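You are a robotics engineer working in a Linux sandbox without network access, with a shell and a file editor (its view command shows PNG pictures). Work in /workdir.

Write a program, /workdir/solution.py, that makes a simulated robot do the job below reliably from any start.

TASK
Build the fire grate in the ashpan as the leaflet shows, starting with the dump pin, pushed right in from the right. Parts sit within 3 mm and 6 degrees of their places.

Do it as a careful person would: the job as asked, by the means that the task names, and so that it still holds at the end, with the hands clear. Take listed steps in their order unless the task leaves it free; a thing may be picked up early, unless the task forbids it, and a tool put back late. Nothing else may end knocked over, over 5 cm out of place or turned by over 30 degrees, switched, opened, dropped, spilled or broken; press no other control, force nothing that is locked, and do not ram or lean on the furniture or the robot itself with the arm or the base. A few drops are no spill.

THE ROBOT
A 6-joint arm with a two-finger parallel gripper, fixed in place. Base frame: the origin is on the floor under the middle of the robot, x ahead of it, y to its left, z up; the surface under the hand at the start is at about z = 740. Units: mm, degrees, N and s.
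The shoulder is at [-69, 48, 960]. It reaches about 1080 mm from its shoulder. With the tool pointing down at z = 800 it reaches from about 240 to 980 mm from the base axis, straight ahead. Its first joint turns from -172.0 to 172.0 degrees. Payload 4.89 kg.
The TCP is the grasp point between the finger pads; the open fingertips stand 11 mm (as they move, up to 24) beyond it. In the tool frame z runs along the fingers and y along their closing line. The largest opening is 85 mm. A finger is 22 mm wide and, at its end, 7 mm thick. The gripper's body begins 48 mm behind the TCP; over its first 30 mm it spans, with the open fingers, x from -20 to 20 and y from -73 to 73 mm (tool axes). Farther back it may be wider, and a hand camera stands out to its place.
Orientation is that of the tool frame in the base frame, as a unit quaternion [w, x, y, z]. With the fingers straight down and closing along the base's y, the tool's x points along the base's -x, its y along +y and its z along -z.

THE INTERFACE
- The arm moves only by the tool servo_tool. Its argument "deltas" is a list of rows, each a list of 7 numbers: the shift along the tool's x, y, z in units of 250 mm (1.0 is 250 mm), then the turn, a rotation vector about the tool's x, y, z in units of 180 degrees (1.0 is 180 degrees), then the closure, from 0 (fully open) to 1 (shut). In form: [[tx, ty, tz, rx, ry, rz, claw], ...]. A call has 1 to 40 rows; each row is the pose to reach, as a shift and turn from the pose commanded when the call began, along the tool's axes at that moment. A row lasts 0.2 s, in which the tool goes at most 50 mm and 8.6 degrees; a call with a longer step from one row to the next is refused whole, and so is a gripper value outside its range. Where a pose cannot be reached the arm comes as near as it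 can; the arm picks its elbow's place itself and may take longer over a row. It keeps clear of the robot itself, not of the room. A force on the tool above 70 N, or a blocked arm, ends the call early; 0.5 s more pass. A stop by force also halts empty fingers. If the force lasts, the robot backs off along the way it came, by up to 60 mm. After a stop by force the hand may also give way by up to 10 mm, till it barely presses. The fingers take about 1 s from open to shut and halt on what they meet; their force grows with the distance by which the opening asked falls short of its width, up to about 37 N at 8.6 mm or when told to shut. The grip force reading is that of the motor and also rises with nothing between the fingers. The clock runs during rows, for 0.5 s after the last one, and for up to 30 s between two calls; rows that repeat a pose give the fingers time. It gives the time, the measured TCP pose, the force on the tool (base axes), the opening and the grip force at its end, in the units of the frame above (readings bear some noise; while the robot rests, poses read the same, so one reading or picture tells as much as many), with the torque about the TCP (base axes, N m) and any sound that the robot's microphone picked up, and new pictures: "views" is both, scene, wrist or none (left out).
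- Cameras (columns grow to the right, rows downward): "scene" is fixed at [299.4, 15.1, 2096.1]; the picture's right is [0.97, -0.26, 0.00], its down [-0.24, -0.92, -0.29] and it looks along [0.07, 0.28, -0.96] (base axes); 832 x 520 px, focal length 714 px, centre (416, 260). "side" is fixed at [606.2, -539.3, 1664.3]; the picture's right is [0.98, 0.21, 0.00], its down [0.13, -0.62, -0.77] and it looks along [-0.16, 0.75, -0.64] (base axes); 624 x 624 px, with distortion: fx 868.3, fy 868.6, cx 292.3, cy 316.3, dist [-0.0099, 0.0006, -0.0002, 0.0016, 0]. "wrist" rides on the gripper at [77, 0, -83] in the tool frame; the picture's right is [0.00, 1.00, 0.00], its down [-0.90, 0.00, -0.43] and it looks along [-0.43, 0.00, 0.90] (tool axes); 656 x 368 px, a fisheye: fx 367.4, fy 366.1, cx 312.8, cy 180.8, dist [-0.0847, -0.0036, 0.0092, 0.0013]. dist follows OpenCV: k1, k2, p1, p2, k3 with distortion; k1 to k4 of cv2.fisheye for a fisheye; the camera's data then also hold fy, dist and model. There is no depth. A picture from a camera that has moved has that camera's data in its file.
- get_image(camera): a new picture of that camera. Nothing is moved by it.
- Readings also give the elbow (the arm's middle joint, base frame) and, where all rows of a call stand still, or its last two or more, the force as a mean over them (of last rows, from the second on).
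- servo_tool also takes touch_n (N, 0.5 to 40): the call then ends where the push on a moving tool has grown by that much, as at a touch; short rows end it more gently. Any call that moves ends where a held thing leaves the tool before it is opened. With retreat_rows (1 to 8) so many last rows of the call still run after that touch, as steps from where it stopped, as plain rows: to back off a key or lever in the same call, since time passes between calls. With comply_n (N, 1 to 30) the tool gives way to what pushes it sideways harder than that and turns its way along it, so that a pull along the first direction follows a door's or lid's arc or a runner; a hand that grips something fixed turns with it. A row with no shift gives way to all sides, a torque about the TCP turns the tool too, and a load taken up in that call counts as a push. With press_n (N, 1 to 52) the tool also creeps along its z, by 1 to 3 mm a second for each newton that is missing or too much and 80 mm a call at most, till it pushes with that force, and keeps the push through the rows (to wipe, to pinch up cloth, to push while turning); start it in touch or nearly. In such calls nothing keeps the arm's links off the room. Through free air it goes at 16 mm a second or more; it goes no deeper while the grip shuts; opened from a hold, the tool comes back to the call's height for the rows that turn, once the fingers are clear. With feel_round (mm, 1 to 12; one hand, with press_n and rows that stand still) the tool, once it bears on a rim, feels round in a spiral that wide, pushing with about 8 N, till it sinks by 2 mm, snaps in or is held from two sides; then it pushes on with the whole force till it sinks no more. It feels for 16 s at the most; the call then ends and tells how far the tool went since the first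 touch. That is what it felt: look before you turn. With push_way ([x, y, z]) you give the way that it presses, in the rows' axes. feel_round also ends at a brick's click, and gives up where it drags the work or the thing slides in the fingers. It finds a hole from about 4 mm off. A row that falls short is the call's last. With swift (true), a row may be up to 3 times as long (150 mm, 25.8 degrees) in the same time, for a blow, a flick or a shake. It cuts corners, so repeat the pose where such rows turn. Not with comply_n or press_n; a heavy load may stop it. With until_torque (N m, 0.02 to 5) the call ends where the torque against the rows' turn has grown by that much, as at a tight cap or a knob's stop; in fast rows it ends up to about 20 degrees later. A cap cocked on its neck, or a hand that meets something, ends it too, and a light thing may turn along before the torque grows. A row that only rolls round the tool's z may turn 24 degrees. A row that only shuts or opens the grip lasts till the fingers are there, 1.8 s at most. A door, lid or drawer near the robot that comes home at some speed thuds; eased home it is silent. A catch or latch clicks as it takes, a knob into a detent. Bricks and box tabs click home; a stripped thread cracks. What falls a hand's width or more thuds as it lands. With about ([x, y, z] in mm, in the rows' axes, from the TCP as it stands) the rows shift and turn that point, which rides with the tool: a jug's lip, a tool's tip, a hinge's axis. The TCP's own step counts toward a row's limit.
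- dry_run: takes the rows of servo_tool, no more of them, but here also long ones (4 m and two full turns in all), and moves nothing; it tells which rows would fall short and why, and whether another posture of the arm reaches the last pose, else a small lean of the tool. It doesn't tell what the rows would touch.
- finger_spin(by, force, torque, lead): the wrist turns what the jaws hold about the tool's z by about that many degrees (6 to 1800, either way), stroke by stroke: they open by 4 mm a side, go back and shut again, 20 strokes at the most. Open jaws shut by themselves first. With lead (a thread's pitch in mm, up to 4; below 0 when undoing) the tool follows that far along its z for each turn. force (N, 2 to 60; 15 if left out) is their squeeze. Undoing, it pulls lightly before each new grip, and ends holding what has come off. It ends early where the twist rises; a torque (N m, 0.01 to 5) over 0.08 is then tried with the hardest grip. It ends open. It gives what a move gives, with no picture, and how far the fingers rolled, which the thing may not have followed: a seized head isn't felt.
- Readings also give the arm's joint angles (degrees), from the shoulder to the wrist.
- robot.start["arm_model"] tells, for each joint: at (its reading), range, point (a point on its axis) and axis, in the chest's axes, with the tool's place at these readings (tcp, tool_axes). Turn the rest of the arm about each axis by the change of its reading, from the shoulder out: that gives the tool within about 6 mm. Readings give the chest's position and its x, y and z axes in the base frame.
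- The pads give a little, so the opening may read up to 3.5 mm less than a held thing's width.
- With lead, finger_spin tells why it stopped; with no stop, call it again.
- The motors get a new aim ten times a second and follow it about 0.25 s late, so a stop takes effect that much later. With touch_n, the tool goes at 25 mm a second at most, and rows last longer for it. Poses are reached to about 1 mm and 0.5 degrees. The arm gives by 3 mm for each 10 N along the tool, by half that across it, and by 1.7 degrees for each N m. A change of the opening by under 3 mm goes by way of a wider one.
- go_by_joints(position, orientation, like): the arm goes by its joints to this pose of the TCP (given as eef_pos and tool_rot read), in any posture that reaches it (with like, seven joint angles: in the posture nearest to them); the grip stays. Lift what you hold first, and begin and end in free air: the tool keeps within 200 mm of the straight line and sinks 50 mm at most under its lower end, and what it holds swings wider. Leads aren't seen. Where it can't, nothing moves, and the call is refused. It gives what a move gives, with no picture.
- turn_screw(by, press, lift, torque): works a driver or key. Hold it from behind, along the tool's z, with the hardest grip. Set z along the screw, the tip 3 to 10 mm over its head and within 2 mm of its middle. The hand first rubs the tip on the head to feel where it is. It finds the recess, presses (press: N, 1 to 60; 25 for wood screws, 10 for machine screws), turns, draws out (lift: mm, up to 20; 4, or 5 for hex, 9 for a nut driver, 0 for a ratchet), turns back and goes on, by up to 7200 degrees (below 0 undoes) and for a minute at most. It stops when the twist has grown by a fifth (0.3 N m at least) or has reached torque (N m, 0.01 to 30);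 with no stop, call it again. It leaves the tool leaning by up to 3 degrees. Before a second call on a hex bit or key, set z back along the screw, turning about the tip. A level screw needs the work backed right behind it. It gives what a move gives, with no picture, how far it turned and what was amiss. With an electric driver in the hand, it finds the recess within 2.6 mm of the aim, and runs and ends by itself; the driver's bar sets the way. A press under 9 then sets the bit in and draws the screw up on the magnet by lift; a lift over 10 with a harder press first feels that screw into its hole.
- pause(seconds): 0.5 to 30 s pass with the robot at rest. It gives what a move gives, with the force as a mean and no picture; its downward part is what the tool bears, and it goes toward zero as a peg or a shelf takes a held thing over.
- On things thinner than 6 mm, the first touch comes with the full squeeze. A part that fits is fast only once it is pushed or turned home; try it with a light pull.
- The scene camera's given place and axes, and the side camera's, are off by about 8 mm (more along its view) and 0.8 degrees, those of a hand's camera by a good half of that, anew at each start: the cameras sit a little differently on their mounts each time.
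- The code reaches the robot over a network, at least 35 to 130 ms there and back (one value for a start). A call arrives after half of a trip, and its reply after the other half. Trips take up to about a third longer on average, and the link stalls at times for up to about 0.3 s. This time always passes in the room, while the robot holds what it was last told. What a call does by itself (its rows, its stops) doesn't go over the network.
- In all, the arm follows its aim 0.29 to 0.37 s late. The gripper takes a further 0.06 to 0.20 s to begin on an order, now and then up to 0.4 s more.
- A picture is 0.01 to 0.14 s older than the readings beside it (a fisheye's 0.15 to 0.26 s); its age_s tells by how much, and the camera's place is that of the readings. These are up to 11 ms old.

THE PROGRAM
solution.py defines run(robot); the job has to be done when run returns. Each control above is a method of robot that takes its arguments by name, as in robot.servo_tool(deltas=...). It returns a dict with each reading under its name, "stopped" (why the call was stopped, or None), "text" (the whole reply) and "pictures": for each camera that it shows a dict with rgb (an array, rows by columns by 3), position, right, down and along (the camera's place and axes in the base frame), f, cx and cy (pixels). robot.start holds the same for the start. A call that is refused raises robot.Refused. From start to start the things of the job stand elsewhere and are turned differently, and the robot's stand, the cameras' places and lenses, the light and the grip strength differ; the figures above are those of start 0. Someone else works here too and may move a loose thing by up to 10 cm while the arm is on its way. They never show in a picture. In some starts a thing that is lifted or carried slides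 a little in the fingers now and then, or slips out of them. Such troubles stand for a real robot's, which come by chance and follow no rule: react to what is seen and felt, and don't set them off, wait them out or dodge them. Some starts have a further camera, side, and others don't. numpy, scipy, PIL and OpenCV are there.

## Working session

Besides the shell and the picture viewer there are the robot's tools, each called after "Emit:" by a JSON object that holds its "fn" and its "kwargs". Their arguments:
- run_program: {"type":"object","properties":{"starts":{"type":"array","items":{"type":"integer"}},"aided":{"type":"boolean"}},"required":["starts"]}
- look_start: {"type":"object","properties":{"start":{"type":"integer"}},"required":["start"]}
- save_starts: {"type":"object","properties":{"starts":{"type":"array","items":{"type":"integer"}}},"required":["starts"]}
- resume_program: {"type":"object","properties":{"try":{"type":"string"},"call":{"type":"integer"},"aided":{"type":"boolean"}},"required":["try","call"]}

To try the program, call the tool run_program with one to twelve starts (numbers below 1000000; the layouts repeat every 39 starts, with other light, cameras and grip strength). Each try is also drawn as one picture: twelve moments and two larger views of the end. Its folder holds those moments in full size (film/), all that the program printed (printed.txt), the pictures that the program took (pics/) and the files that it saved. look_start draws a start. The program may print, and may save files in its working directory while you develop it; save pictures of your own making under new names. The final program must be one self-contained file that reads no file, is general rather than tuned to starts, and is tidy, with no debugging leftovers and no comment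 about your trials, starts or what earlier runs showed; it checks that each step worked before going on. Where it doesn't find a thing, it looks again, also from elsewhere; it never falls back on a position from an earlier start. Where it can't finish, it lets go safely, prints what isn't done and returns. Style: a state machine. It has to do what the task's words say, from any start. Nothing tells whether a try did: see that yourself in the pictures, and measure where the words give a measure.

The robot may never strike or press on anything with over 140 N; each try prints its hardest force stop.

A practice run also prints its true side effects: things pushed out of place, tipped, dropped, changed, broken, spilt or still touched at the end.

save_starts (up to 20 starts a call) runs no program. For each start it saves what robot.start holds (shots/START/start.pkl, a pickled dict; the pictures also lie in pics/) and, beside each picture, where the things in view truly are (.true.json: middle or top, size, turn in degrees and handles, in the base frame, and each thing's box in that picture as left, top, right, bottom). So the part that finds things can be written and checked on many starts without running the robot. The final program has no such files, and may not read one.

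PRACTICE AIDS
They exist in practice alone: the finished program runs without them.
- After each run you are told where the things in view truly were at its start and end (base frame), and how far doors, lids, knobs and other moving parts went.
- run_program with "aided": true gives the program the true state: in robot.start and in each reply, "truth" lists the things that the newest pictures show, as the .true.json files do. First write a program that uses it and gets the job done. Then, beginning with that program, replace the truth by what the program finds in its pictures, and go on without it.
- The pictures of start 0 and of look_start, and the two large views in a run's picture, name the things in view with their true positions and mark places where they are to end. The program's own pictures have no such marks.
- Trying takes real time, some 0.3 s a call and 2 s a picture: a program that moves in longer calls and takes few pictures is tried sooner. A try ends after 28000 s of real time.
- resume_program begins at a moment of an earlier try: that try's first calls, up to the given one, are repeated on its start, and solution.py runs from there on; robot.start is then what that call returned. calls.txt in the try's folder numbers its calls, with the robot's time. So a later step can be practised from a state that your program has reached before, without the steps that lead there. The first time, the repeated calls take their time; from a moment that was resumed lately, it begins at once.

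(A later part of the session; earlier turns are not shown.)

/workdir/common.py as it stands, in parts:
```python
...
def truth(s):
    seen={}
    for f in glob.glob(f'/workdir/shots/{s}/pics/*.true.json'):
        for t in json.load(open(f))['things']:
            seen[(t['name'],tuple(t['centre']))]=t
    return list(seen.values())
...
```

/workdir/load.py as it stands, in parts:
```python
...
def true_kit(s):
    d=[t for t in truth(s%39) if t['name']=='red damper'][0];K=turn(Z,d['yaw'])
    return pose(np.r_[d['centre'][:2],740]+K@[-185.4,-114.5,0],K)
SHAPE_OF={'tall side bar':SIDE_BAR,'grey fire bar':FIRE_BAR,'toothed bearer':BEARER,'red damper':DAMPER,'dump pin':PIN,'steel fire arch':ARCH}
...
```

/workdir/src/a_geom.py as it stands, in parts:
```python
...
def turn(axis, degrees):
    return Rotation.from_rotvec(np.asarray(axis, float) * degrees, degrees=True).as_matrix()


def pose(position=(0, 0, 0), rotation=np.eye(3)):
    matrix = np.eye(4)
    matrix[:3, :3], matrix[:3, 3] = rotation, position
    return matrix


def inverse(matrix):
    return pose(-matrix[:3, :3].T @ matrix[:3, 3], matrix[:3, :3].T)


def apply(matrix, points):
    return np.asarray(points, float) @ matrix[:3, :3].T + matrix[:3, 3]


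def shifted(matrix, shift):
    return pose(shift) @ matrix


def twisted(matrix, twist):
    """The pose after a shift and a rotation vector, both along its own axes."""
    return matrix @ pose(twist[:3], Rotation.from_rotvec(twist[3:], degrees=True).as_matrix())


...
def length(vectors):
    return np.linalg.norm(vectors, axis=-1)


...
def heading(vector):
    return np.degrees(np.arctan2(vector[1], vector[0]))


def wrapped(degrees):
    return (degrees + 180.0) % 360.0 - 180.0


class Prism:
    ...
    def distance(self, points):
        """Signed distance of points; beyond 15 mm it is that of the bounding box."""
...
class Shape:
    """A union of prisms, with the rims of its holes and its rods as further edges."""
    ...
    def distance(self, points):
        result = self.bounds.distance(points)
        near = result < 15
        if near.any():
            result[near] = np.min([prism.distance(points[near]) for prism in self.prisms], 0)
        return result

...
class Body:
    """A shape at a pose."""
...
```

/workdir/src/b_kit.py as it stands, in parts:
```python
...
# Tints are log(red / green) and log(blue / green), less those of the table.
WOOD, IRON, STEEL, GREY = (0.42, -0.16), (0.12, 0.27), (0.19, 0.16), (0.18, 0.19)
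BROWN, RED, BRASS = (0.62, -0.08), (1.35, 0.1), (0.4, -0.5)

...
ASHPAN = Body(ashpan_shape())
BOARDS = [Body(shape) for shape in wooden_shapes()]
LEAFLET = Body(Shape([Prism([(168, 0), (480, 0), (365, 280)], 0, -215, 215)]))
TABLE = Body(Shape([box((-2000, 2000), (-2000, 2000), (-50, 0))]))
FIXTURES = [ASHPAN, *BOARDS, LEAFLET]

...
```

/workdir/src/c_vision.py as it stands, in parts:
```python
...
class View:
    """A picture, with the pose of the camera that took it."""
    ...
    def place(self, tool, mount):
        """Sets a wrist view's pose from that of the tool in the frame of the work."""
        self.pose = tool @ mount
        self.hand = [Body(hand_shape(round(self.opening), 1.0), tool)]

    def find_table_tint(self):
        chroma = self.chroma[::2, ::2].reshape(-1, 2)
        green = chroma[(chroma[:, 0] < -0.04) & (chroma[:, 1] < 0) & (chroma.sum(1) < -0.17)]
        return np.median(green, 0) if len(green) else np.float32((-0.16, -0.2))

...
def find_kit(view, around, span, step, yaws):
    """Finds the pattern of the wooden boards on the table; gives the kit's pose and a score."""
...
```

View /workdir/v/a.png

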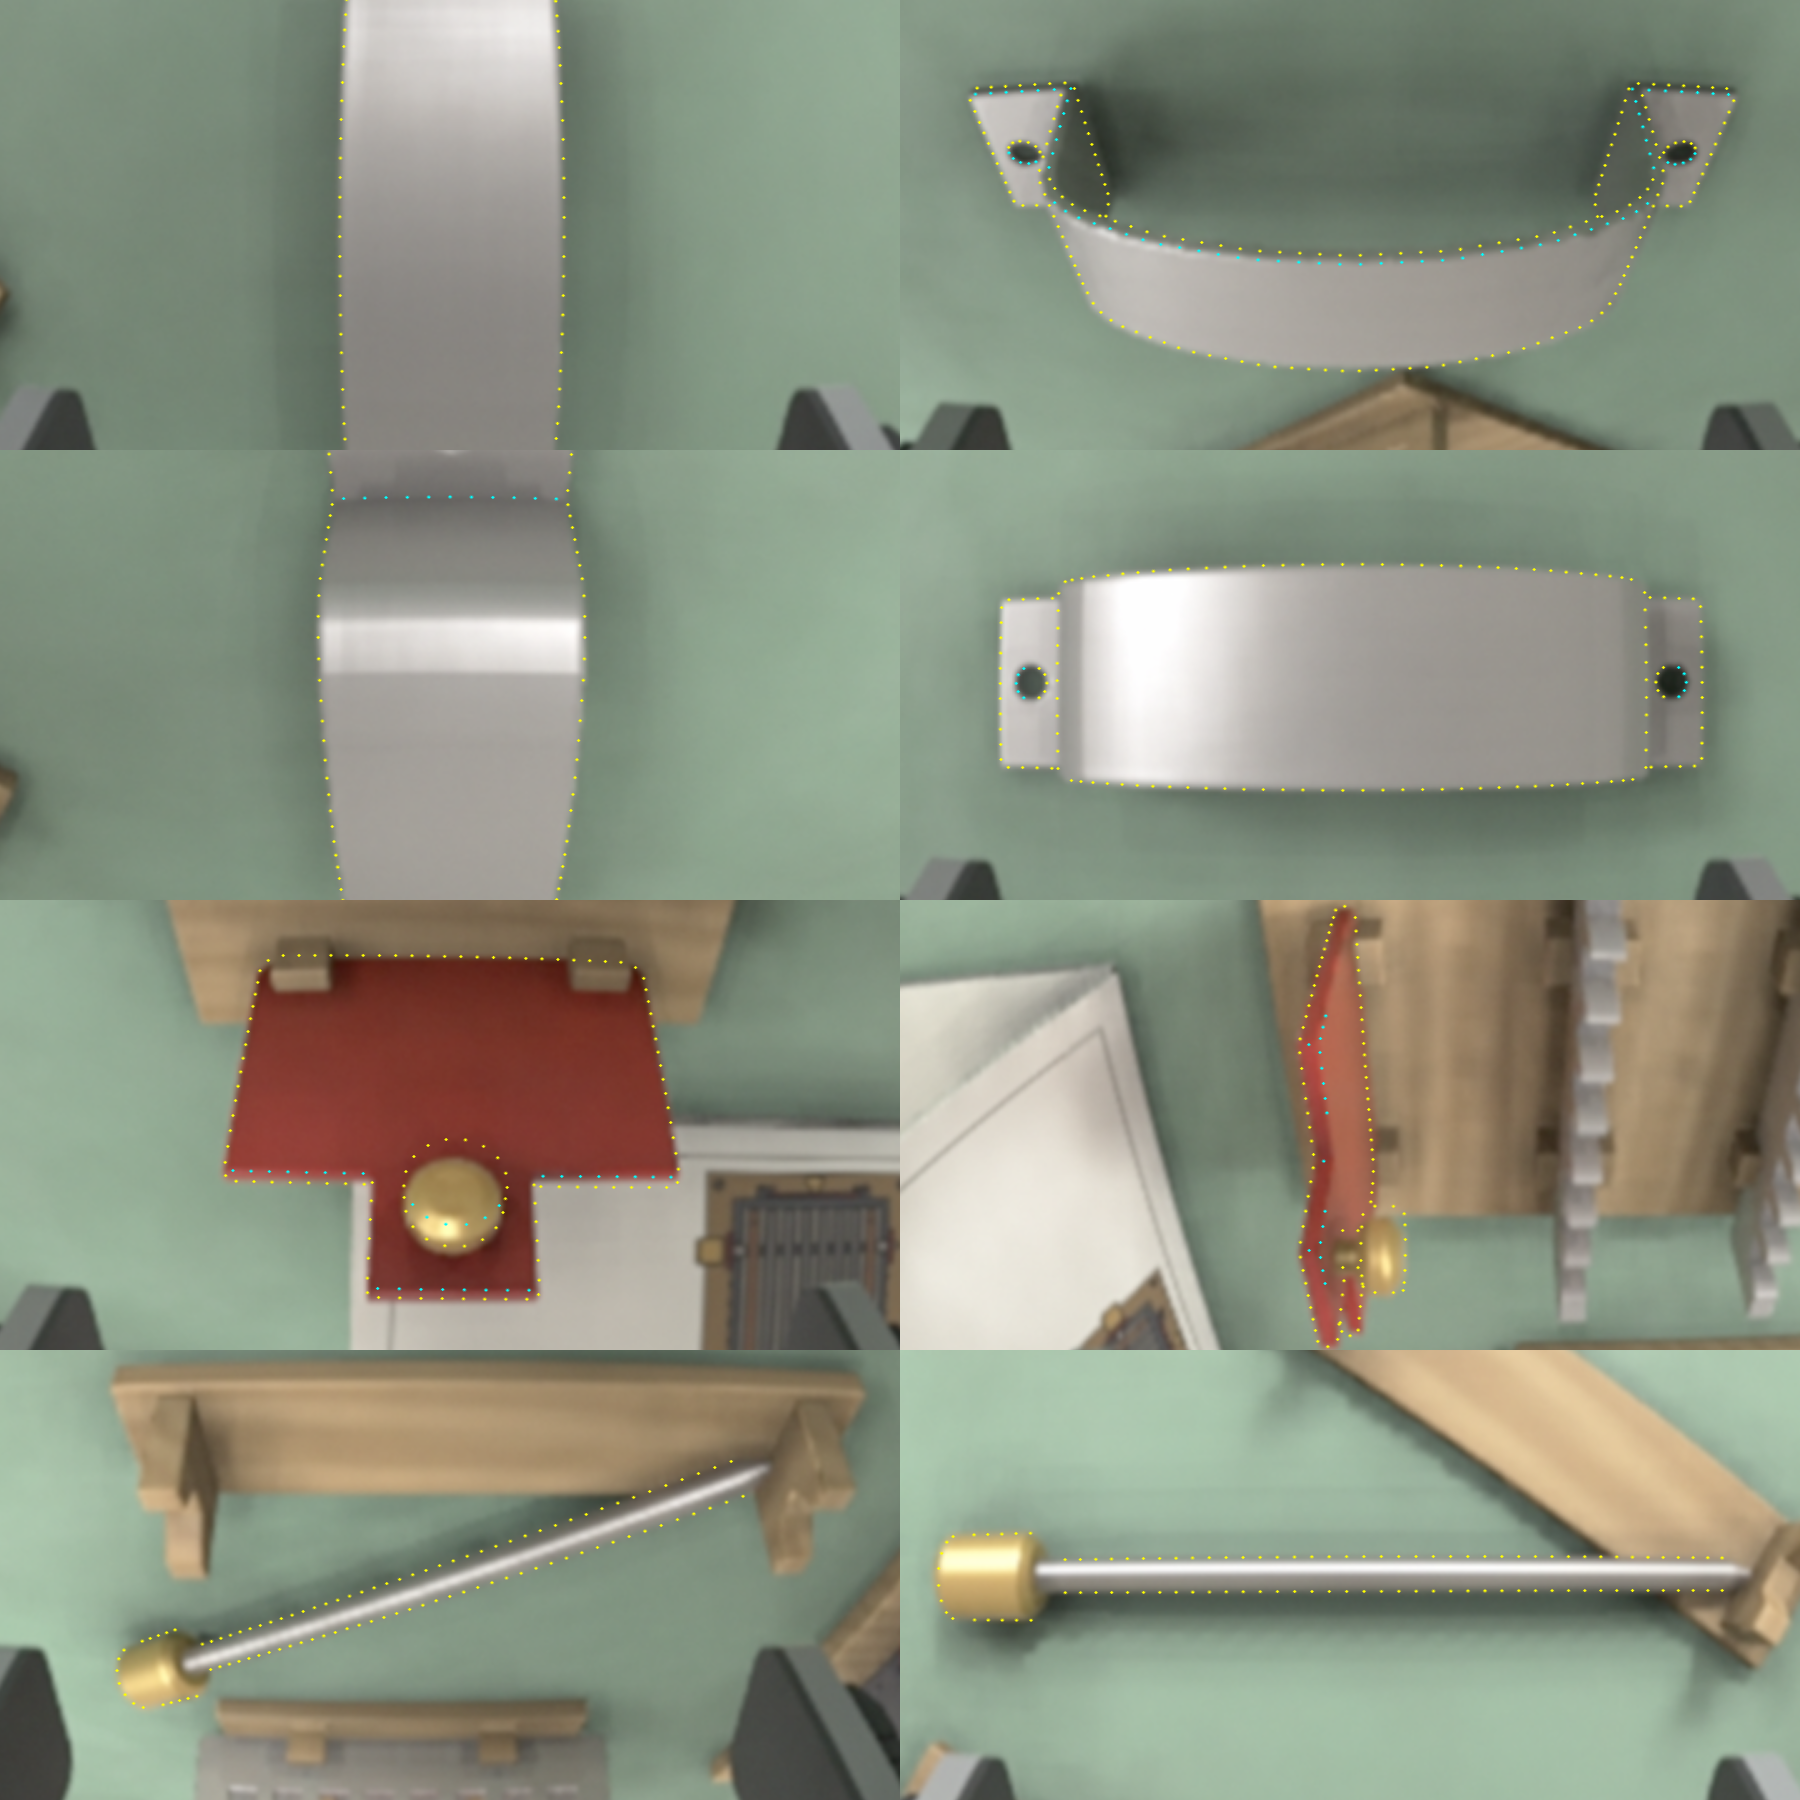

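View /workdir/v/b.png

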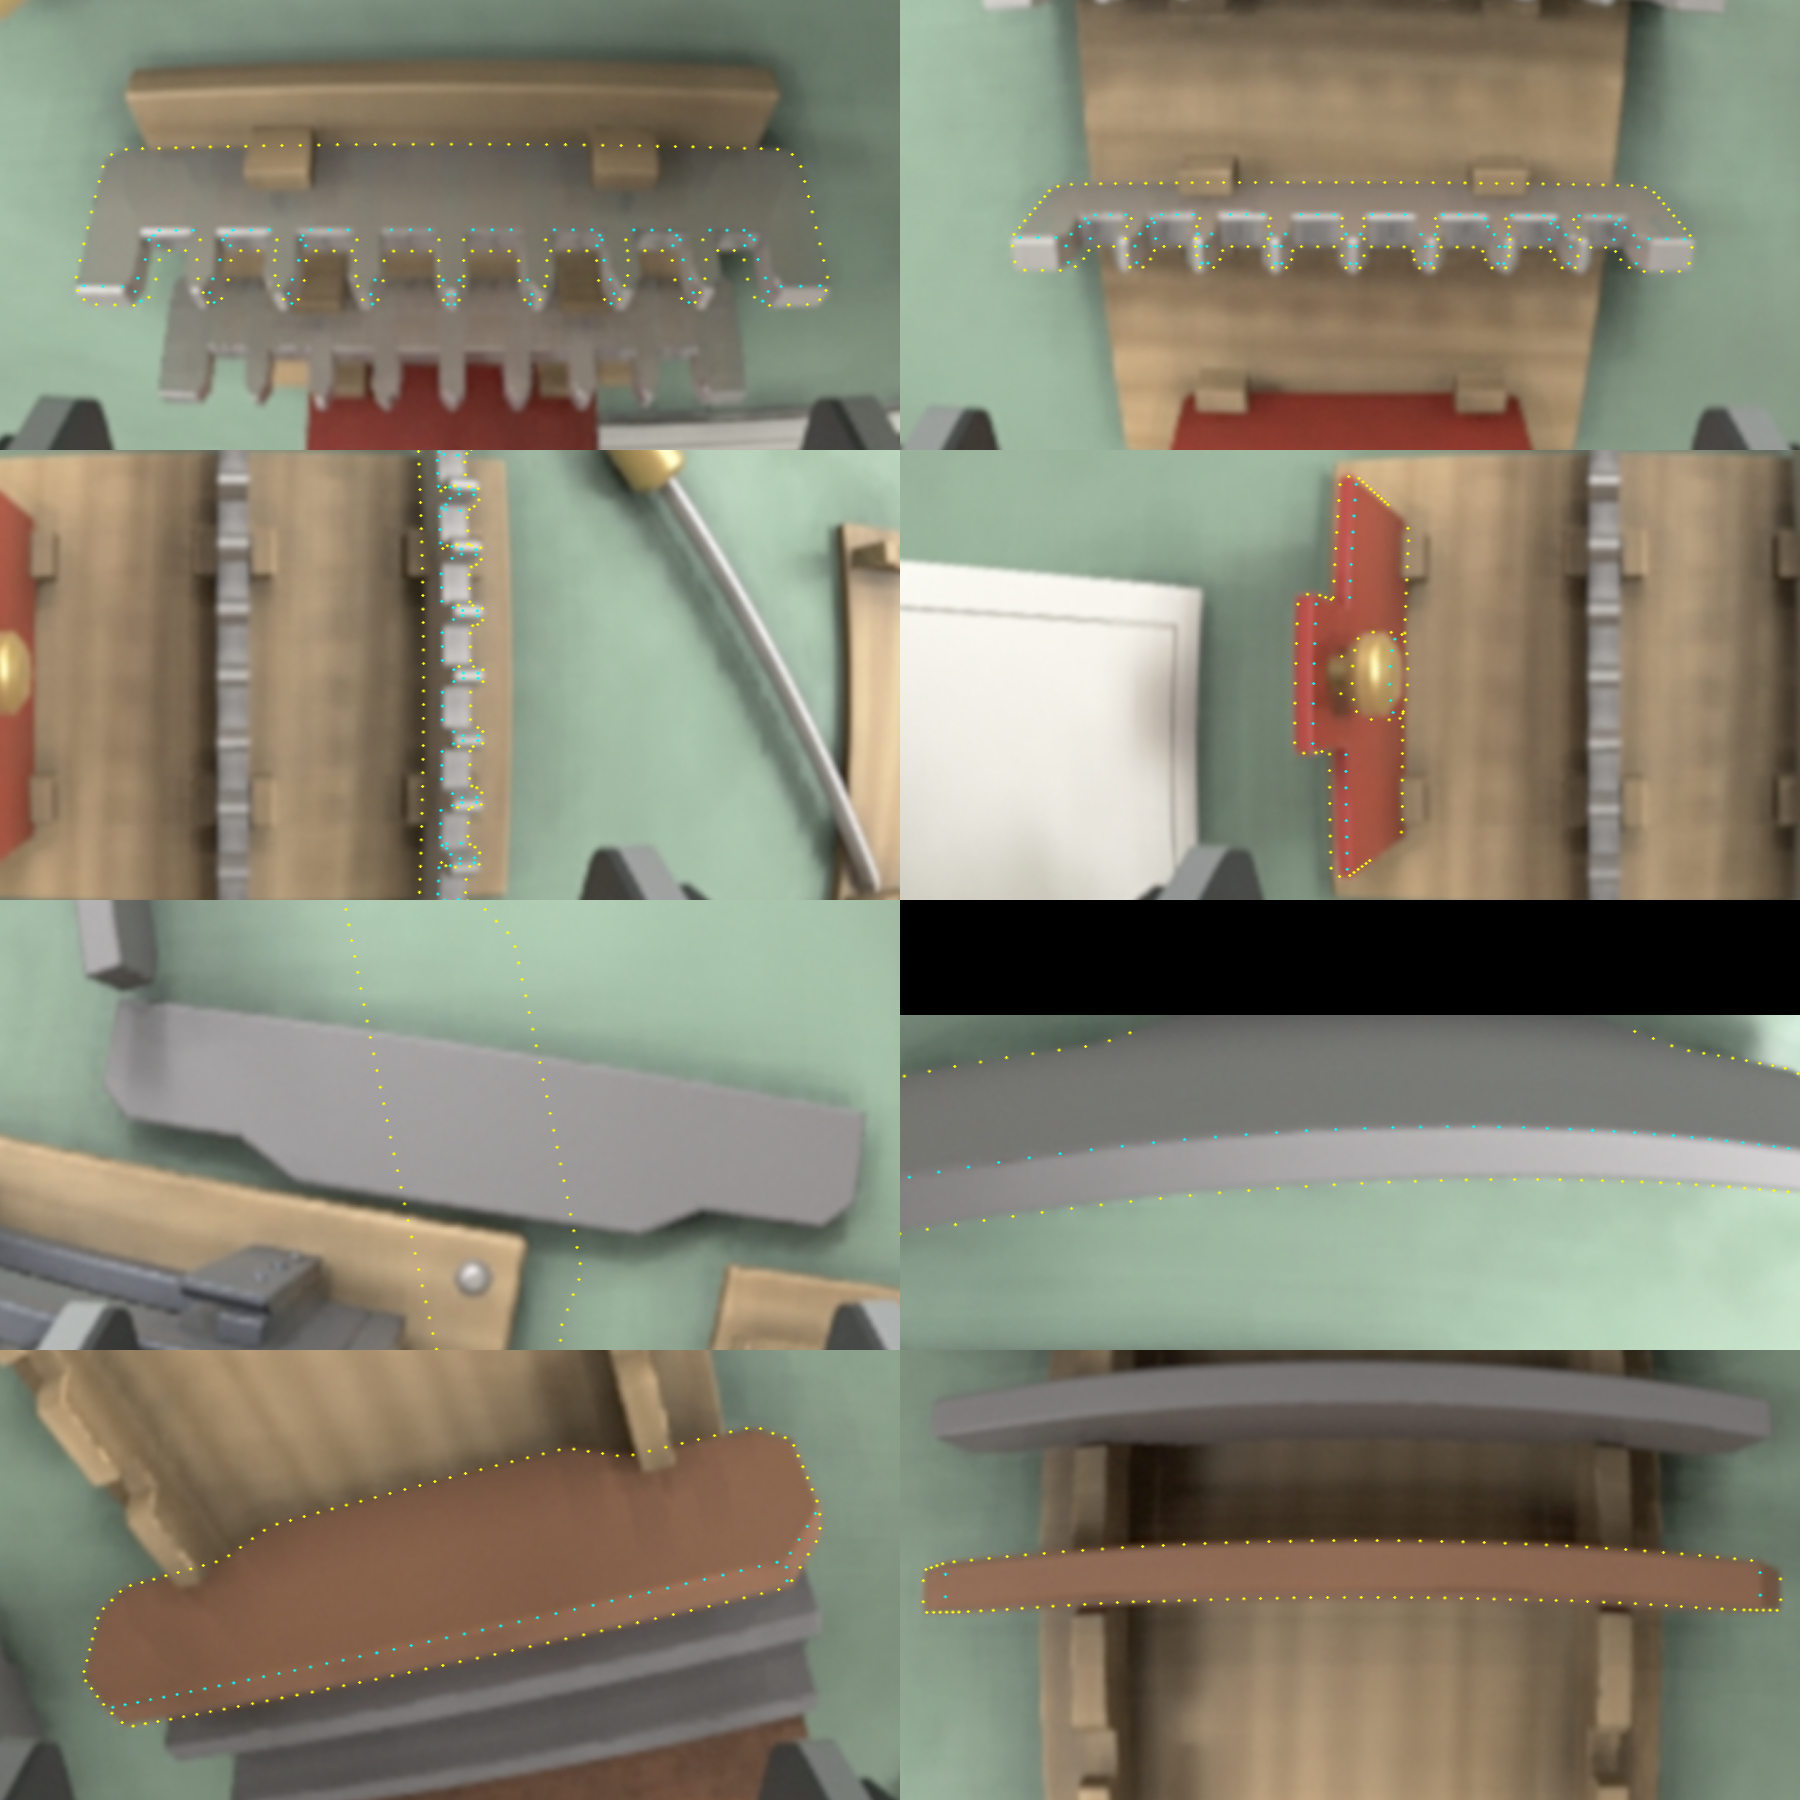

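```bash
cd /workdir; python3 - <<'EOF'
import re
s=open('src/b_kit.py').read()
s=s.replace("""WOOD, IRON, STEEL, GREY = (0.42, -0.16), (0.12, 0.27), (0.19, 0.16), (0.18, 0.19)
BROWN, RED, BRASS = (0.62, -0.08), (1.35, 0.1), (0.4, -0.5)""","""WOOD, IRON, STEEL, GREY = (0.42, -0.16), (0.12, 0.24), (0.21, 0.12), (0.19, 0.14)
BROWN, RED, BRASS = (0.58, -0.15), (1.2, -0.08), (0.38, -0.45)""")
open('src/b_kit.py','w').write(s)
EOF
cat > src/e_arm.py <<'EOF'
# ----------------------------------------------------------------------------------- the arm

MOUNT = pose((77, 0, -83), turn(Y, -25.52) @ turn(Z, 90))
OPENINGS, CLOSURES = (0, 12.1, 16.8, 25.4, 34.1, 42.5, 59.2, 85.2), (1, 0.85, 0.8, 0.7, 0.6, 0.5, 0.3, 0)


class Setback(Exception):
    """A step did not go as planned."""


def upright(azimuth):
    """The rotation of a tool that points down, with its camera on the side of the azimuth."""
    return turn(Z, azimuth) @ turn(X, 180)


class Arm:
    """The robot's arm, moved and read in the kit's frame."""

    def __init__(self, robot):
        self.robot, self.model = robot, robot.start["arm_model"]
        self.chest = pose(robot.start["chest position"], np.transpose(robot.start["chest axes"]))
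        self.kit, self.mount, self.closure = pose(), MOUNT, 0.0
        self.table_tint = np.zeros(2, np.float32)
        self.read(robot.start)

    def read(self, reply):
        rotation = Rotation.from_quat(np.roll(reply["tool_rot"], -1)).as_matrix()
        self.reading, self.joints = pose(reply["eef_pos"], rotation), np.array(reply["joint angles"])
        self.opening, self.text = reply["opening"], reply["text"]
        self.force = np.array(reply.get("mean force", reply["contact_force"])) @ self.kit[:3, :3]
        return reply["stopped"]

    @property
    def tool(self):
        return inverse(self.kit) @ self.reading

    def forward(self, joints):
        """The tool's pose, and a point and the axis of each joint, at these joint angles."""
        frame, points, axes = inverse(self.kit) @ self.chest, [], []
        turns = np.array(self.model["axis"]) * (joints - self.model["at"])[:, None]
        rotations = Rotation.from_rotvec(turns, degrees=True).as_matrix()
        for point, axis, rotation in zip(self.model["point"], self.model["axis"], rotations):
            points.append(apply(frame, point))
            axes.append(frame[:3, :3] @ axis)
            frame = frame @ pose(point - rotation @ point, rotation)
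        tool = frame @ pose(self.model["tcp"], np.transpose(self.model["tool_axes"]))
        return tool, np.array(points), np.array(axes)

    def solve(self, target, margin=5.0):
        """Joint angles for a pose in the present posture, or None if it is out of reach."""
        joints = self.joints.copy()
        for _ in range(40):
            tool, points, axes = self.forward(joints)
            gap = twist_between(tool, target)
            if length(gap) < 0.01:
                low, high = np.transpose(self.model["range"])
                inside = (joints > low + margin) & (joints < high - margin) | (low == high)
                return joints if inside.all() and (margin < 0 or joints[3] > 22) else None
            slopes = np.hstack([np.radians(np.cross(axes, tool[:3, 3] - points)) @ tool[:3, :3],
                                axes @ tool[:3, :3]])
            step = np.linalg.lstsq(slopes.T, gap, rcond=1e-6)[0]
            joints += step * min(1, 20 / max(abs(step[:-1]).max(), 1e-9))
            joints[-1] = wrapped(joints[-1])
        return None

    def effort(self, target, joints=None):
        """How far the joints have to turn for a pose; infinite if the arm may not go there."""
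        solution = self.solve(target)
        if solution is None or ROOM.distance(self.forward(solution)[1][4:6]).min() < 75:
            return np.inf
        return abs(solution - (self.joints if joints is None else joints)).max()

    def path(self, start, end, step):
        """Poses on a straight line, turned so that the wrist stays within its range."""
        first, last = self.solve(start, -10), self.solve(end, -10)
        if first is None or last is None:
            raise Setback("a pose is out of reach")
        gap = end[:3, 3] - start[:3, 3]
        change = last - first
        turning = max(length(twist_between(start, end)[3:]), abs(change[-1] - change[0]) - 45)
        for count in itertools.count(max(int(max(length(gap) / step, turning / 8) + 0.999), 1)):
            poses = [pose(start[:3, 3] + share * gap, self.forward(first + share * change)[0][:3, :3])
                     for share in np.arange(1, count + 1) / count]
            if all(length(twist_between(a, b)[3:]) < 8.3 for a, b in zip([start, *poses], poses)):
                return poses[:-1] + [end]

    def send(self, start, poses, **options):
        rows = [[*(twist / (250, 250, 250, 180, 180, 180)).tolist(), self.closure]
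                for twist in (twist_between(start, target) for target in poses)]
        return self.read(self.robot.servo_tool(deltas=rows, views="none", **options))

    def move(self, *targets, step=45.0):
        """Goes through free air by way of the poses, and comes to rest."""
        start, poses = self.tool, []
        for target in targets:
            poses += self.path(poses[-1] if poses else start, target, step)
        poses.append(poses[-1])
        while poses:
            count = next((k for k, target in enumerate(poses[:40])
                          if length(twist_between(start, target)[3:]) > 170), 40)
            if self.send(start, poses[:count]):
                raise Setback("the hand met something on its way")
            start, poses = poses[:count][-1], poses[count:]

    def travel(self, target, height):
        """Goes up until the TCP is at the height, across, and down to the target."""
        ends = self.tool, target
        level = max(height, min(end[2, 3] for end in ends))
        over = [shifted(end, Z * max(level - end[2, 3], 0)) for end in ends]
        self.move(*[above for above, end in zip(over, ends) if above[2, 3] > end[2, 3] + 1], target)

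    def settle(self, target, tolerance=0.3):
        """Corrects what the servo leaves over."""
        for _ in range(5):
            gap = twist_between(self.tool, target)
            if length(gap[:3]) < tolerance and length(gap[3:]) < 0.6 * tolerance:
                return
            self.move(target)

    def feel(self, target, force, step=3.0):
        """Goes toward the target until the push has grown by the force; tells whether it has."""
        start = self.tool
        step = max(step, length(target[:3, 3] - start[:3, 3]) / 38)
        return bool(self.send(start, self.path(start, target, step), touch_n=force))

    def aim_fingers(self, opening):
        self.closure = float(np.interp(opening, OPENINGS, CLOSURES))

    def set_fingers(self, opening):
        self.aim_fingers(opening)
        self.send(self.tool, [self.tool] * 2)

    def look(self):
        """A picture from the wrist; the tool's rotation is the mean of its two readings."""
        picture = self.robot.get_image(camera="wrist")["pictures"]["wrist"]
        view = View(picture, opening=self.opening)
        view.tool = twisted(self.reading, twist_between(self.reading, view.pose @ inverse(MOUNT))
                            * (0, 0, 0, 0.5, 0.5, 0.5))
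        view.place(inverse(self.kit) @ view.tool, self.mount)
        view.table_tint = self.table_tint
        return view

    def viewpoint(self, eye, target, azimuth):
        """The tool's pose that aims the camera from the eye at the target."""
        camera = upright(azimuth) @ self.mount[:3, :3]
        swing = Rotation.align_vectors(np.subtract(target, eye), camera[:, 2])[0].as_matrix()
        return pose(eye, swing @ camera) @ inverse(self.mount)


EOF
python3 - <<'EOF'
s=open('/workdir/src/b_kit.py').read()
s=s.replace("""FIXTURES = [ASHPAN, *BOARDS, LEAFLET]""","""ROOM = Body(Shape([*LEAFLET.shape.prisms, *TABLE.shape.prisms, box((-900, -630), (-2000, 2000), (0, 900))]))
FIXTURES = [ASHPAN, *BOARDS, LEAFLET]""")
open('/workdir/src/b_kit.py','w').write(s)
EOF
cat > build.sh <<'EOF'
#!/bin/bash
# build.sh [dev files...]  -> solution.py
cd /workdir; cat src/[a-z]_*.py "$@" > solution.py; python3 -m py_compile solution.py && wc -l solution.py
EOF
chmod +x build.sh
cat > t_ik.py <<'EOF'
from load import *
class R: pass
a=np.arctan2(0.4308,0.9025)
print(MOUNT,np.array([[0,1,0],[-np.cos(a),0,-np.sin(a)],[-np.sin(a),0,np.cos(a)]]).T)
for s in range(0,39,1):
    r=R();r.start=start(s);arm=Arm(r);arm.kit=true_kit(s)
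    base=apply(inverse(arm.kit),[60,0,740])
    t=time.time()
    e=[arm.effort(pose((0,0,80),upright(az))) for az in (0,90,180,270)]
    T=[t for t in truth(s) if t['name'] in SHAPE_OF]
    far=max(np.hypot(t['centre'][0]-60,t['centre'][1]) for t in T)
    print(s,'base in kit',base[:2].round(),'tool',arm.tool[:3,3].round(),np.round(e),'far',round(far),arm.joints,'%.3f'%(time.time()-t), np.abs(twist_between(arm.forward(arm.joints)[0],arm.tool)).max().round(2))
EOF
python3 t_ik.py
```

```text
[[  0.    -0.9   -0.43  77.  ]
 [  1.     0.     0.     0.  ]
 [  0.    -0.43   0.9  -83.  ]
 [  0.     0.     0.     1.  ]] [[ 0.   -0.9  -0.43]
 [ 1.    0.    0.  ]
 [ 0.   -0.43  0.9 ]]
0 base in kit [  -8. -607.] tool [-300. -287.  267.] [173.  97.  38.  83.] far 758 [ 69.5  -7.6   0.  117.3 109.7  90.   69.5] 0.007 0.6
1 base in kit [-200. -640.] tool [ 108. -384.  285.] [ 49. 221. 131.  49.] far 847 [-69.7 -13.5   0.  119.3 105.8  90.1 -69.8] 0.007 0.62
2 base in kit [ -57. -607.] tool [ 318. -268.  282.] [ 90. 180.  90.  45.] far 801 [-18.2   2.1   0.  105.8 107.9  90.  -18.2] 0.007 0.28
3 base in kit [-200. -640.] tool [ 164. -232.  367.] [ 63. 207. 117.  33.] far 847 [-55.9   5.4   0.   89.6  95.   90.  -55.9] 0.006 0.3
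4 base in kit [  -8. -607.] tool [-305. -102.  353.] [166. 104.  37.  76.] far 770 [62.2 11.   0.  85.2 96.2 90.  62.2] 0.007 0.57
5 base in kit [  43. -607.] tool [142. -48. 293.] [120.  inf  60.  30.] far 785 [ 21.3  10.1   0.   95.2 105.2  89.9  21.3] 0.006 0.67
6 base in kit [   0. -690.] tool [ 229. -279.  362.] [ 56. 214. 124.  43.] far 876 [-45.5  -5.2   0.  101.   95.8  90.1 -45.5] 0.007 0.44
7 base in kit [-107. -707.] tool [-229. -249.  369.] [153. 117.  46.  63.] far 872 [43.4 -4.9  0.  99.6 94.8 90.  43.4] 0.006 0.45
8 base in kit [  43. -607.] tool [108. -75. 336.] [122.  inf  58.  34.] far 804 [23.6  4.4  0.  95.2 99.6 90.  23.6] 0.005 0.34
9 base in kit [ -57. -657.] tool [ 228. -153.  298.] [109. 161.  71.  26.] far 830 [  2.1  11.4   0.   92.9 104.2  90.1   2.2] 0.005 0.51
10 base in kit [  -8. -607.] tool [-331. -163.  362.] [170. 100.  38.  80.] far 862 [66.9  5.8  0.  89.9 95.7 90.  66.9] 0.006 0.41
11 base in kit [-158. -607.] tool [ 193. -250.  349.] [102. 168.  78.  34.] far 799 [-14.9  -0.8   0.   98.7  97.9  90.  -14.9] 0.006 0.24
12 base in kit [-150. -690.] tool [-118. -190.  367.] [ 94. 176.  86.  41.] far 871 [-19.1  -1.1   0.   96.3  95.2  90.  -19.1] 0.006 0.32
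13 base in kit [-158. -757.] tool [ 205. -412.  305.] [ 95. 175.  85.  47.] far 937 [-17.    0.4   0.  104.1 104.5  90.  -17. ] 0.007 0.43
14 base in kit [ -57. -708.] tool [-475. -374.  369.] [187.  83.  52.  97.] far 898 [81.9  3.6  0.  91.2 94.9 90.  81.9] 0.008 0.51
15 base in kit [  -8. -607.] tool [ 251. -200.  347.] [100. 170.  80.  35.] far 757 [ -3.6  -3.4   0.  101.4  98.1  90.   -3.6] 0.007 0.68
16 base in kit [-158. -708.] tool [-462. -353.  361.] [182.  88.  48.  92.] far 891 [ 68.9  -5.7   0.  101.6  95.9  90.   68.9] 0.008 0.44
17 base in kit [-107. -607.] tool [-442. -201.  319.] [182.  88.  47.  92.] far 779 [ 69.7   3.6   0.   98.7 102.3  90.   69.8] 0.008 0.26
18 base in kit [  -7. -658.] tool [ -66. -199.  324.] [138. 132.  42.  48.] far 796 [ 35.5  -5.6   0.  106.9 101.3  90.   35.4] 0.007 0.22
19 base in kit [ -57. -607.] tool [-41. -18. 367.] [138. 132.  42.  48.] far 862 [30.3 11.2  0.  82.8 94.1 90.  30.3] 0.007 0.56
20 base in kit [-100. -540.] tool [153. -81. 289.] [ 71. 199. 109.  31.] far 730 [-43.7   4.1   0.  102.6 106.8  90.  -43.7] 0.006 0.66
21 base in kit [-100. -540.] tool [-337. -142.  336.] [129. 141.  51.  39.] far 757 [ 14.   -5.9   0.  105.4  99.7  90.   14. ] 0.008 0.56
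22 base in kit [-100. -640.] tool [ 273. -242.  284.] [ 53. 217. 127.  37.] far 871 [-57.4   7.2   0.   99.9 107.1  90.  -57.4] 0.007 0.24
23 base in kit [-107. -758.] tool [-302. -368.  325.] [162. 108.  56.  72.] far 920 [ 53.6  -9.6   0.  110.2 100.6  90.   53.6] 0.008 0.3
24 base in kit [ -57. -708.] tool [-270. -148.  363.] [158. 112.  30.  68.] far 904 [52.9 12.6  0.  81.8 94.4 90.  52.9] 0.007 0.28
25 base in kit [ -57. -607.] tool [  55. -175.  275.] [121. 149.  59.  36.] far 762 [ 12.9  -6.1   0.  114.8 108.7  90.   12.9] 0.009 0.23
26 base in kit [ -57. -757.] tool [-521. -365.  314.] [186.  84.  51.  96.] far 905 [ 82.   14.6   0.   86.5 101.1  90.   82. ] 0.013 0.52
27 base in kit [  93. -708.] tool [-125. -205.  374.] [148.  inf  35.  58.] far 880 [54.3  5.5  0.  88.4 93.9 90.  54.3] 0.009 0.14
28 base in kit [ 140. -700.] tool [ 162. -220.  371.] [ 45.  inf 199. 109.] far 924 [-108.8   -4.1    0.    98.7   94.6   90.  -108.8] 0.011 0.84
29 base in kit [  43. -607.] tool [-76. -20. 284.] [142.  inf  38.  52.] far 770 [ 43.5  14.6   0.   91.1 105.6  90.   43.5] 0.008 0.39
30 base in kit [ -57. -708.] tool [-511. -295.  361.] [186.  84.  51.  96.] far 857 [80.1 14.7  0.  79.4 94.1 90.  80.1] 0.011 0.4
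31 base in kit [  43. -658.] tool [ 203. -163.  336.] [110.  inf  70.  32.] far 791 [12.1  2.2  0.  97.7 99.9 90.  12.1] 0.006 0.3
32 base in kit [ -57. -708.] tool [ 222. -197.  307.] [109. 161.  71.  29.] far 857 [  3.1  11.5   0.   91.4 102.8  90.1   3.1] 0.005 0.25
33 base in kit [-158. -708.] tool [-199. -157.  336.] [148. 122.  35.  58.] far 891 [35.3  6.6  0.  92.7 99.3 90.  35.3] 0.005 0.35
34 base in kit [ -57. -607.] tool [-180.  -85.  315.] [152. 118.  30.  62.] far 794 [ 43.8   5.    0.   97.7 102.7  90.   43.8] 0.005 0.28
35 base in kit [  -7. -707.] tool [ 240. -225.  274.] [105. 165.  75.  33.] far 844 [  3.6   7.3   0.  101.4 108.7  90.    3.6] 0.005 0.31
36 base in kit [  -7. -658.] tool [-457. -242.  303.] [182.  88.  47.  92.] far 811 [ 79.6  15.8   0.   86.6 102.4  90.   79.6] 0.006 0.73
37 base in kit [-107. -658.] tool [ 123. -240.  342.] [111. 159.  69.  39.] far 826 [ -0.2  -3.9   0.  102.8  98.9  90.   -0.2] 0.006 0.3
38 base in kit [-142. -657.] tool [ -37. -218.  344.] [ 44. 232. 142.  52.] far 838 [-75.7  -7.7   0.  105.7  98.   90.  -75.7] 0.006 0.15
```

```bash
cd /workdir; ls src
cat > dev_log.py <<'EOF'


import pickle, time
np.set_printoptions(precision=2, suppress=True, linewidth=170)


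def dev_run_servo(robot):
    arm = Arm(robot)
    scene = View(robot.start["pictures"]["scene"])
    scene.table_tint = scene.find_table_tint()
    arm.kit, score = find_kit(scene, np.array([0, 0, 740.0]), 1300, 7, np.arange(-180, 180, 4))
    print("kit", arm.kit[:3, 3], heading(arm.kit[:, 0]), score)
    home = pose((0, -45, 140), upright(180))
    arm.travel(home, 200)
    def show(tag, target):
        print(tag, "%.1f" % arm.clock, arm.tool[:3, 3] - target[:3, 3], twist_between(target, arm.tool)[3:])
    Arm.clock = property(lambda self: float(self.text.split("clock: ")[1].split()[0]))
    show("travel", home)
    for k in range(3):
        arm.read(robot.pause(seconds=0.5)); show("pause", home)
    for k in range(4):
        arm.move(home); show("corr", home)
    for axis in (X, Y, Z):
        for d in [0.5] * 5 + [-0.5] * 8 + [0.5] * 3:
            before = arm.tool
            arm.send(before, [shifted(before, axis * d)] * 2)
            print("step", axis * d, arm.tool[:3, 3] - before[:3, 3], arm.tool[:3, 3] - home[:3, 3], twist_between(home, arm.tool)[3:])
    for d in ((0, 0, -20), (0, 0, -20), (0, 0, 20), (30, 0, 0), (30, 0, 0), (-30, 0, 0), (-30, 0, 0), (0, 30, 0), (0, -30, 0), (0, 0, -20)):
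        home = shifted(home, d)
        arm.move(home, step=10); show("move %s" % (d,), home)
        for k in range(3):
            arm.move(home); show("   corr", home)
    for k in range(4):
        home = shifted(home, (0, 0, -5))
        arm.feel(home, 3); show("feel", home)
    t = arm.clock
    arm.set_fingers(20); print(arm.opening, arm.clock - t); t = arm.clock
    arm.set_fingers(13); print(arm.opening, arm.clock - t); t = arm.clock
    arm.set_fingers(11); print(arm.opening, arm.clock - t); t = arm.clock
    arm.set_fingers(0); print(arm.opening, arm.clock - t); t = arm.clock
    arm.set_fingers(85); print(arm.opening, arm.clock - t); t = arm.clock
    for az in (270, 0, 70, 130, 270):
        home = pose((0, -45, 140), upright(az))
        t = arm.clock
        arm.travel(home, 140); show("az %d" % az, home); print(arm.joints)
        for k in range(3):
            v = arm.look()
            print("   ", twist_between(arm.reading, v.tool), (v.pose @ inverse(MOUNT))[:3, 3] - arm.tool[:3, 3])
            arm.read(robot.pause(seconds=0.5)); show("   pause", home)
    print(robot.dry_run(deltas=[[0, 0, 0, 0, 0, 0.9, 0]]))


run = dev_run_servo
EOF
./build.sh dev_log.py
```

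```text
a_geom.py
b_kit.py
c_vision.py
e_arm.py
758 solution.py
```

Emit:
{"fn": "run_program", "kwargs": {"starts": [1]}}

```text
start 1: the program ran to its end; ended at 179 s after 142 calls; force stops 0; side effects: none; picture: runs/006_start1/film.png
truly, at the start (base frame, mm): tall side bar middle [665.0, 80.0, 768.0], turned -90.0 degrees; grey fire bar middle [621.0, 216.0, 754.0], turned -92.0 degrees; grey fire bar middle [577.0, 188.0, 754.0], turned 92.0 degrees; grey fire bar middle [649.0, -117.0, 754.0], turned 89.0 degrees; grey fire bar middle [553.0, -85.0, 754.0], turned 82.0 degrees; grey fire bar middle [496.0, -316.0, 754.0], turned -132.0 degrees; grey fire bar middle [503.0, -186.0, 754.0], turned -42.0 degrees; tall side bar middle [665.0, -10.0, 768.0], turned -90.0 degrees; toothed bearer middle [730.0, -385.0, 759.0], turned -90.0 degrees; toothed bearer middle [775.0, -385.0, 759.0], turned -90.0 degrees; red damper middle [815.0, -385.0, 779.0], turned -90.0 degrees; dump pin middle [656.0, -460.0, 746.0], turned 100.0 degrees; steel fire arch middle [769.0, 181.0, 760.0], turned -84.0 degrees
truly, at the end (base frame, mm): tall side bar middle [665.0, 80.0, 768.0], turned -90.0 degrees; grey fire bar middle [621.0, 216.0, 754.0], turned -92.0 degrees; grey fire bar middle [577.0, 188.0, 754.0], turned 92.0 degrees; grey fire bar middle [649.0, -117.0, 754.0], turned 89.0 degrees; grey fire bar middle [553.0, -85.0, 754.0], turned 82.0 degrees; grey fire bar middle [496.0, -316.0, 754.0], turned -132.0 degrees; grey fire bar middle [503.0, -186.0, 754.0], turned -42.0 degrees; tall side bar middle [665.0, -10.0, 768.0], turned -90.0 degrees; toothed bearer middle [730.0, -385.0, 759.0], turned -90.0 degrees; toothed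 bearer middle [775.0, -385.0, 759.0], turned -90.0 degrees; red damper middle [815.0, -385.0, 779.0], turned -90.0 degrees; dump pin middle [656.0, -460.0, 746.0], turned 100.0 degrees; steel fire arch middle [769.0, 181.0, 760.0], turned -84.0 degrees; fire grate leaflet middle [953.0, -132.0, 873.0], turned -88.0 degrees; brass hanger nut middle [615.0, -550.0, 745.0], turned -90.0 degrees; steel centre nut middle [670.0, -575.0, 746.0], turned -90.0 degrees
16 -0.06]
feel 123.2 [ 0.37 -0.11  0.4 ] [-0.   -0.16 -0.06]
feel 124.3 [-0.36  0.96 -0.6 ] [-0.   -0.16 -0.06]
feel 125.5 [ 0.19 -0.42 -0.2 ] [0.33 0.32 0.43]
feel 126.7 [-0.03 -0.13 -0.1 ] [-0.4   0.25 -0.06]
19.6 2.200000000000003
13.4 1.4000000000000057
11.8 1.799999999999983
0.0 1.5999999999999943
85.3 2.3000000000000114
az 270 139.8 [-0.75  0.45  0.6 ] [0.   0.11 0.06]
[-30.7  26.5   0.   97.2 123.7  90.1 -28.7]
    [ 0.    0.    0.   -0.02  0.01 -0.03] [0. 0. 0.]
   pause 141.1 [-0.75  0.45  0.6 ] [0.   0.11 0.06]
    [ 0.    0.    0.   -0.02  0.01 -0.01] [0. 0. 0.]
   pause 142.4 [-0.75  0.45  0.6 ] [0.   0.11 0.06]
    [ 0.    0.    0.   -0.02  0.01 -0.02] [0. 0. 0.]
   pause 143.7 [-0.75  0.45  0.6 ] [0.   0.11 0.06]
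az 0 147.1 [ 0.88 -0.2   0.2 ] [-0.16  0.   -0.38]
[ -30.8   26.5    0.    97.3  123.7   90.1 -119.1]
    [ 0.    0.    0.    0.03 -0.02  0.08] [0. 0. 0.]
   pause 148.4 [ 0.88 -0.2   0.3 ] [-0.16  0.   -0.22]
    [ 0.    0.    0.    0.03 -0.02  0.01] [0. 0. 0.]
   pause 149.7 [ 0.88 -0.2   0.3 ] [-0.16  0.   -0.22]
    [ 0.    0.    0.    0.03 -0.02  0.01] [0. 0. 0.]
   pause 151.0 [ 0.88 -0.2   0.3 ] [-0.16  0.   -0.22]
az 70 159.8 [-0.93  0.14 -0.5 ] [-0.11  0.02  0.15]
[-30.6  26.5   0.   97.4 124.   90.1 171.5]
    [ 0.    0.    0.    0.03 -0.   -0.02] [0. 0. 0.]
   pause 161.1 [-0.73  0.05 -0.4 ] [-0.11  0.02  0.15]
    [ 0.    0.    0.    0.02  0.   -0.04] [0. 0. 0.]
   pause 162.5 [-0.73  0.05 -0.4 ] [-0.11  0.02  0.15]
    [ 0.    0.    0.    0.03 -0.   -0.04] [0. 0. 0.]
   pause 163.8 [-0.73  0.05 -0.4 ] [-0.11  0.02  0.15]
az 130 166.4 [0.57 0.09 0.7 ] [-0.22 -0.07 -0.07]
[-30.8  26.4   0.   97.4 124.   90.  111.1]
    [ 0.    0.    0.    0.06  0.08 -0.  ] [0. 0. 0.]
   pause 167.7 [0.57 0.09 0.6 ] [-0.22 -0.07 -0.07]
    [0.   0.   0.   0.06 0.08 0.02] [-0.  0.  0.]
   pause 169.0 [0.57 0.09 0.6 ] [-0.22 -0.07 -0.07]
    [0.   0.   0.   0.06 0.08 0.02] [0. 0. 0.]
   pause 170.3 [0.57 0.09 0.6 ] [-0.22 -0.07 -0.07]
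az 270 174.9 [-0.41 -0.54 -0.  ] [-0.35 -0.11 -0.05]
[-30.9  26.4   0.   97.4 123.7  89.7 -29. ]
    [ 0.    0.    0.   -0.05  0.05 -0.02] [0. 0. 0.]
   pause 176.2 [-0.41 -0.54  0.1 ] [-0.35 -0.11 -0.05]
    [ 0.    0.    0.   -0.05  0.05 -0.  ] [0. 0. 0.]
   pause 177.5 [-0.41 -0.54  0.1 ] [-0.35 -0.11 -0.05]
    [ 0.    0.    0.   -0.05  0.05 -0.  ] [0. 0. 0.]
   pause 178.8 [-0.41 -0.54 -0.  ] [-0.35 -0.11 -0.05]
{'stopped': None, 'text': 'every row is in reach', 'every row is in reach': '', 'pictures': {}}
```

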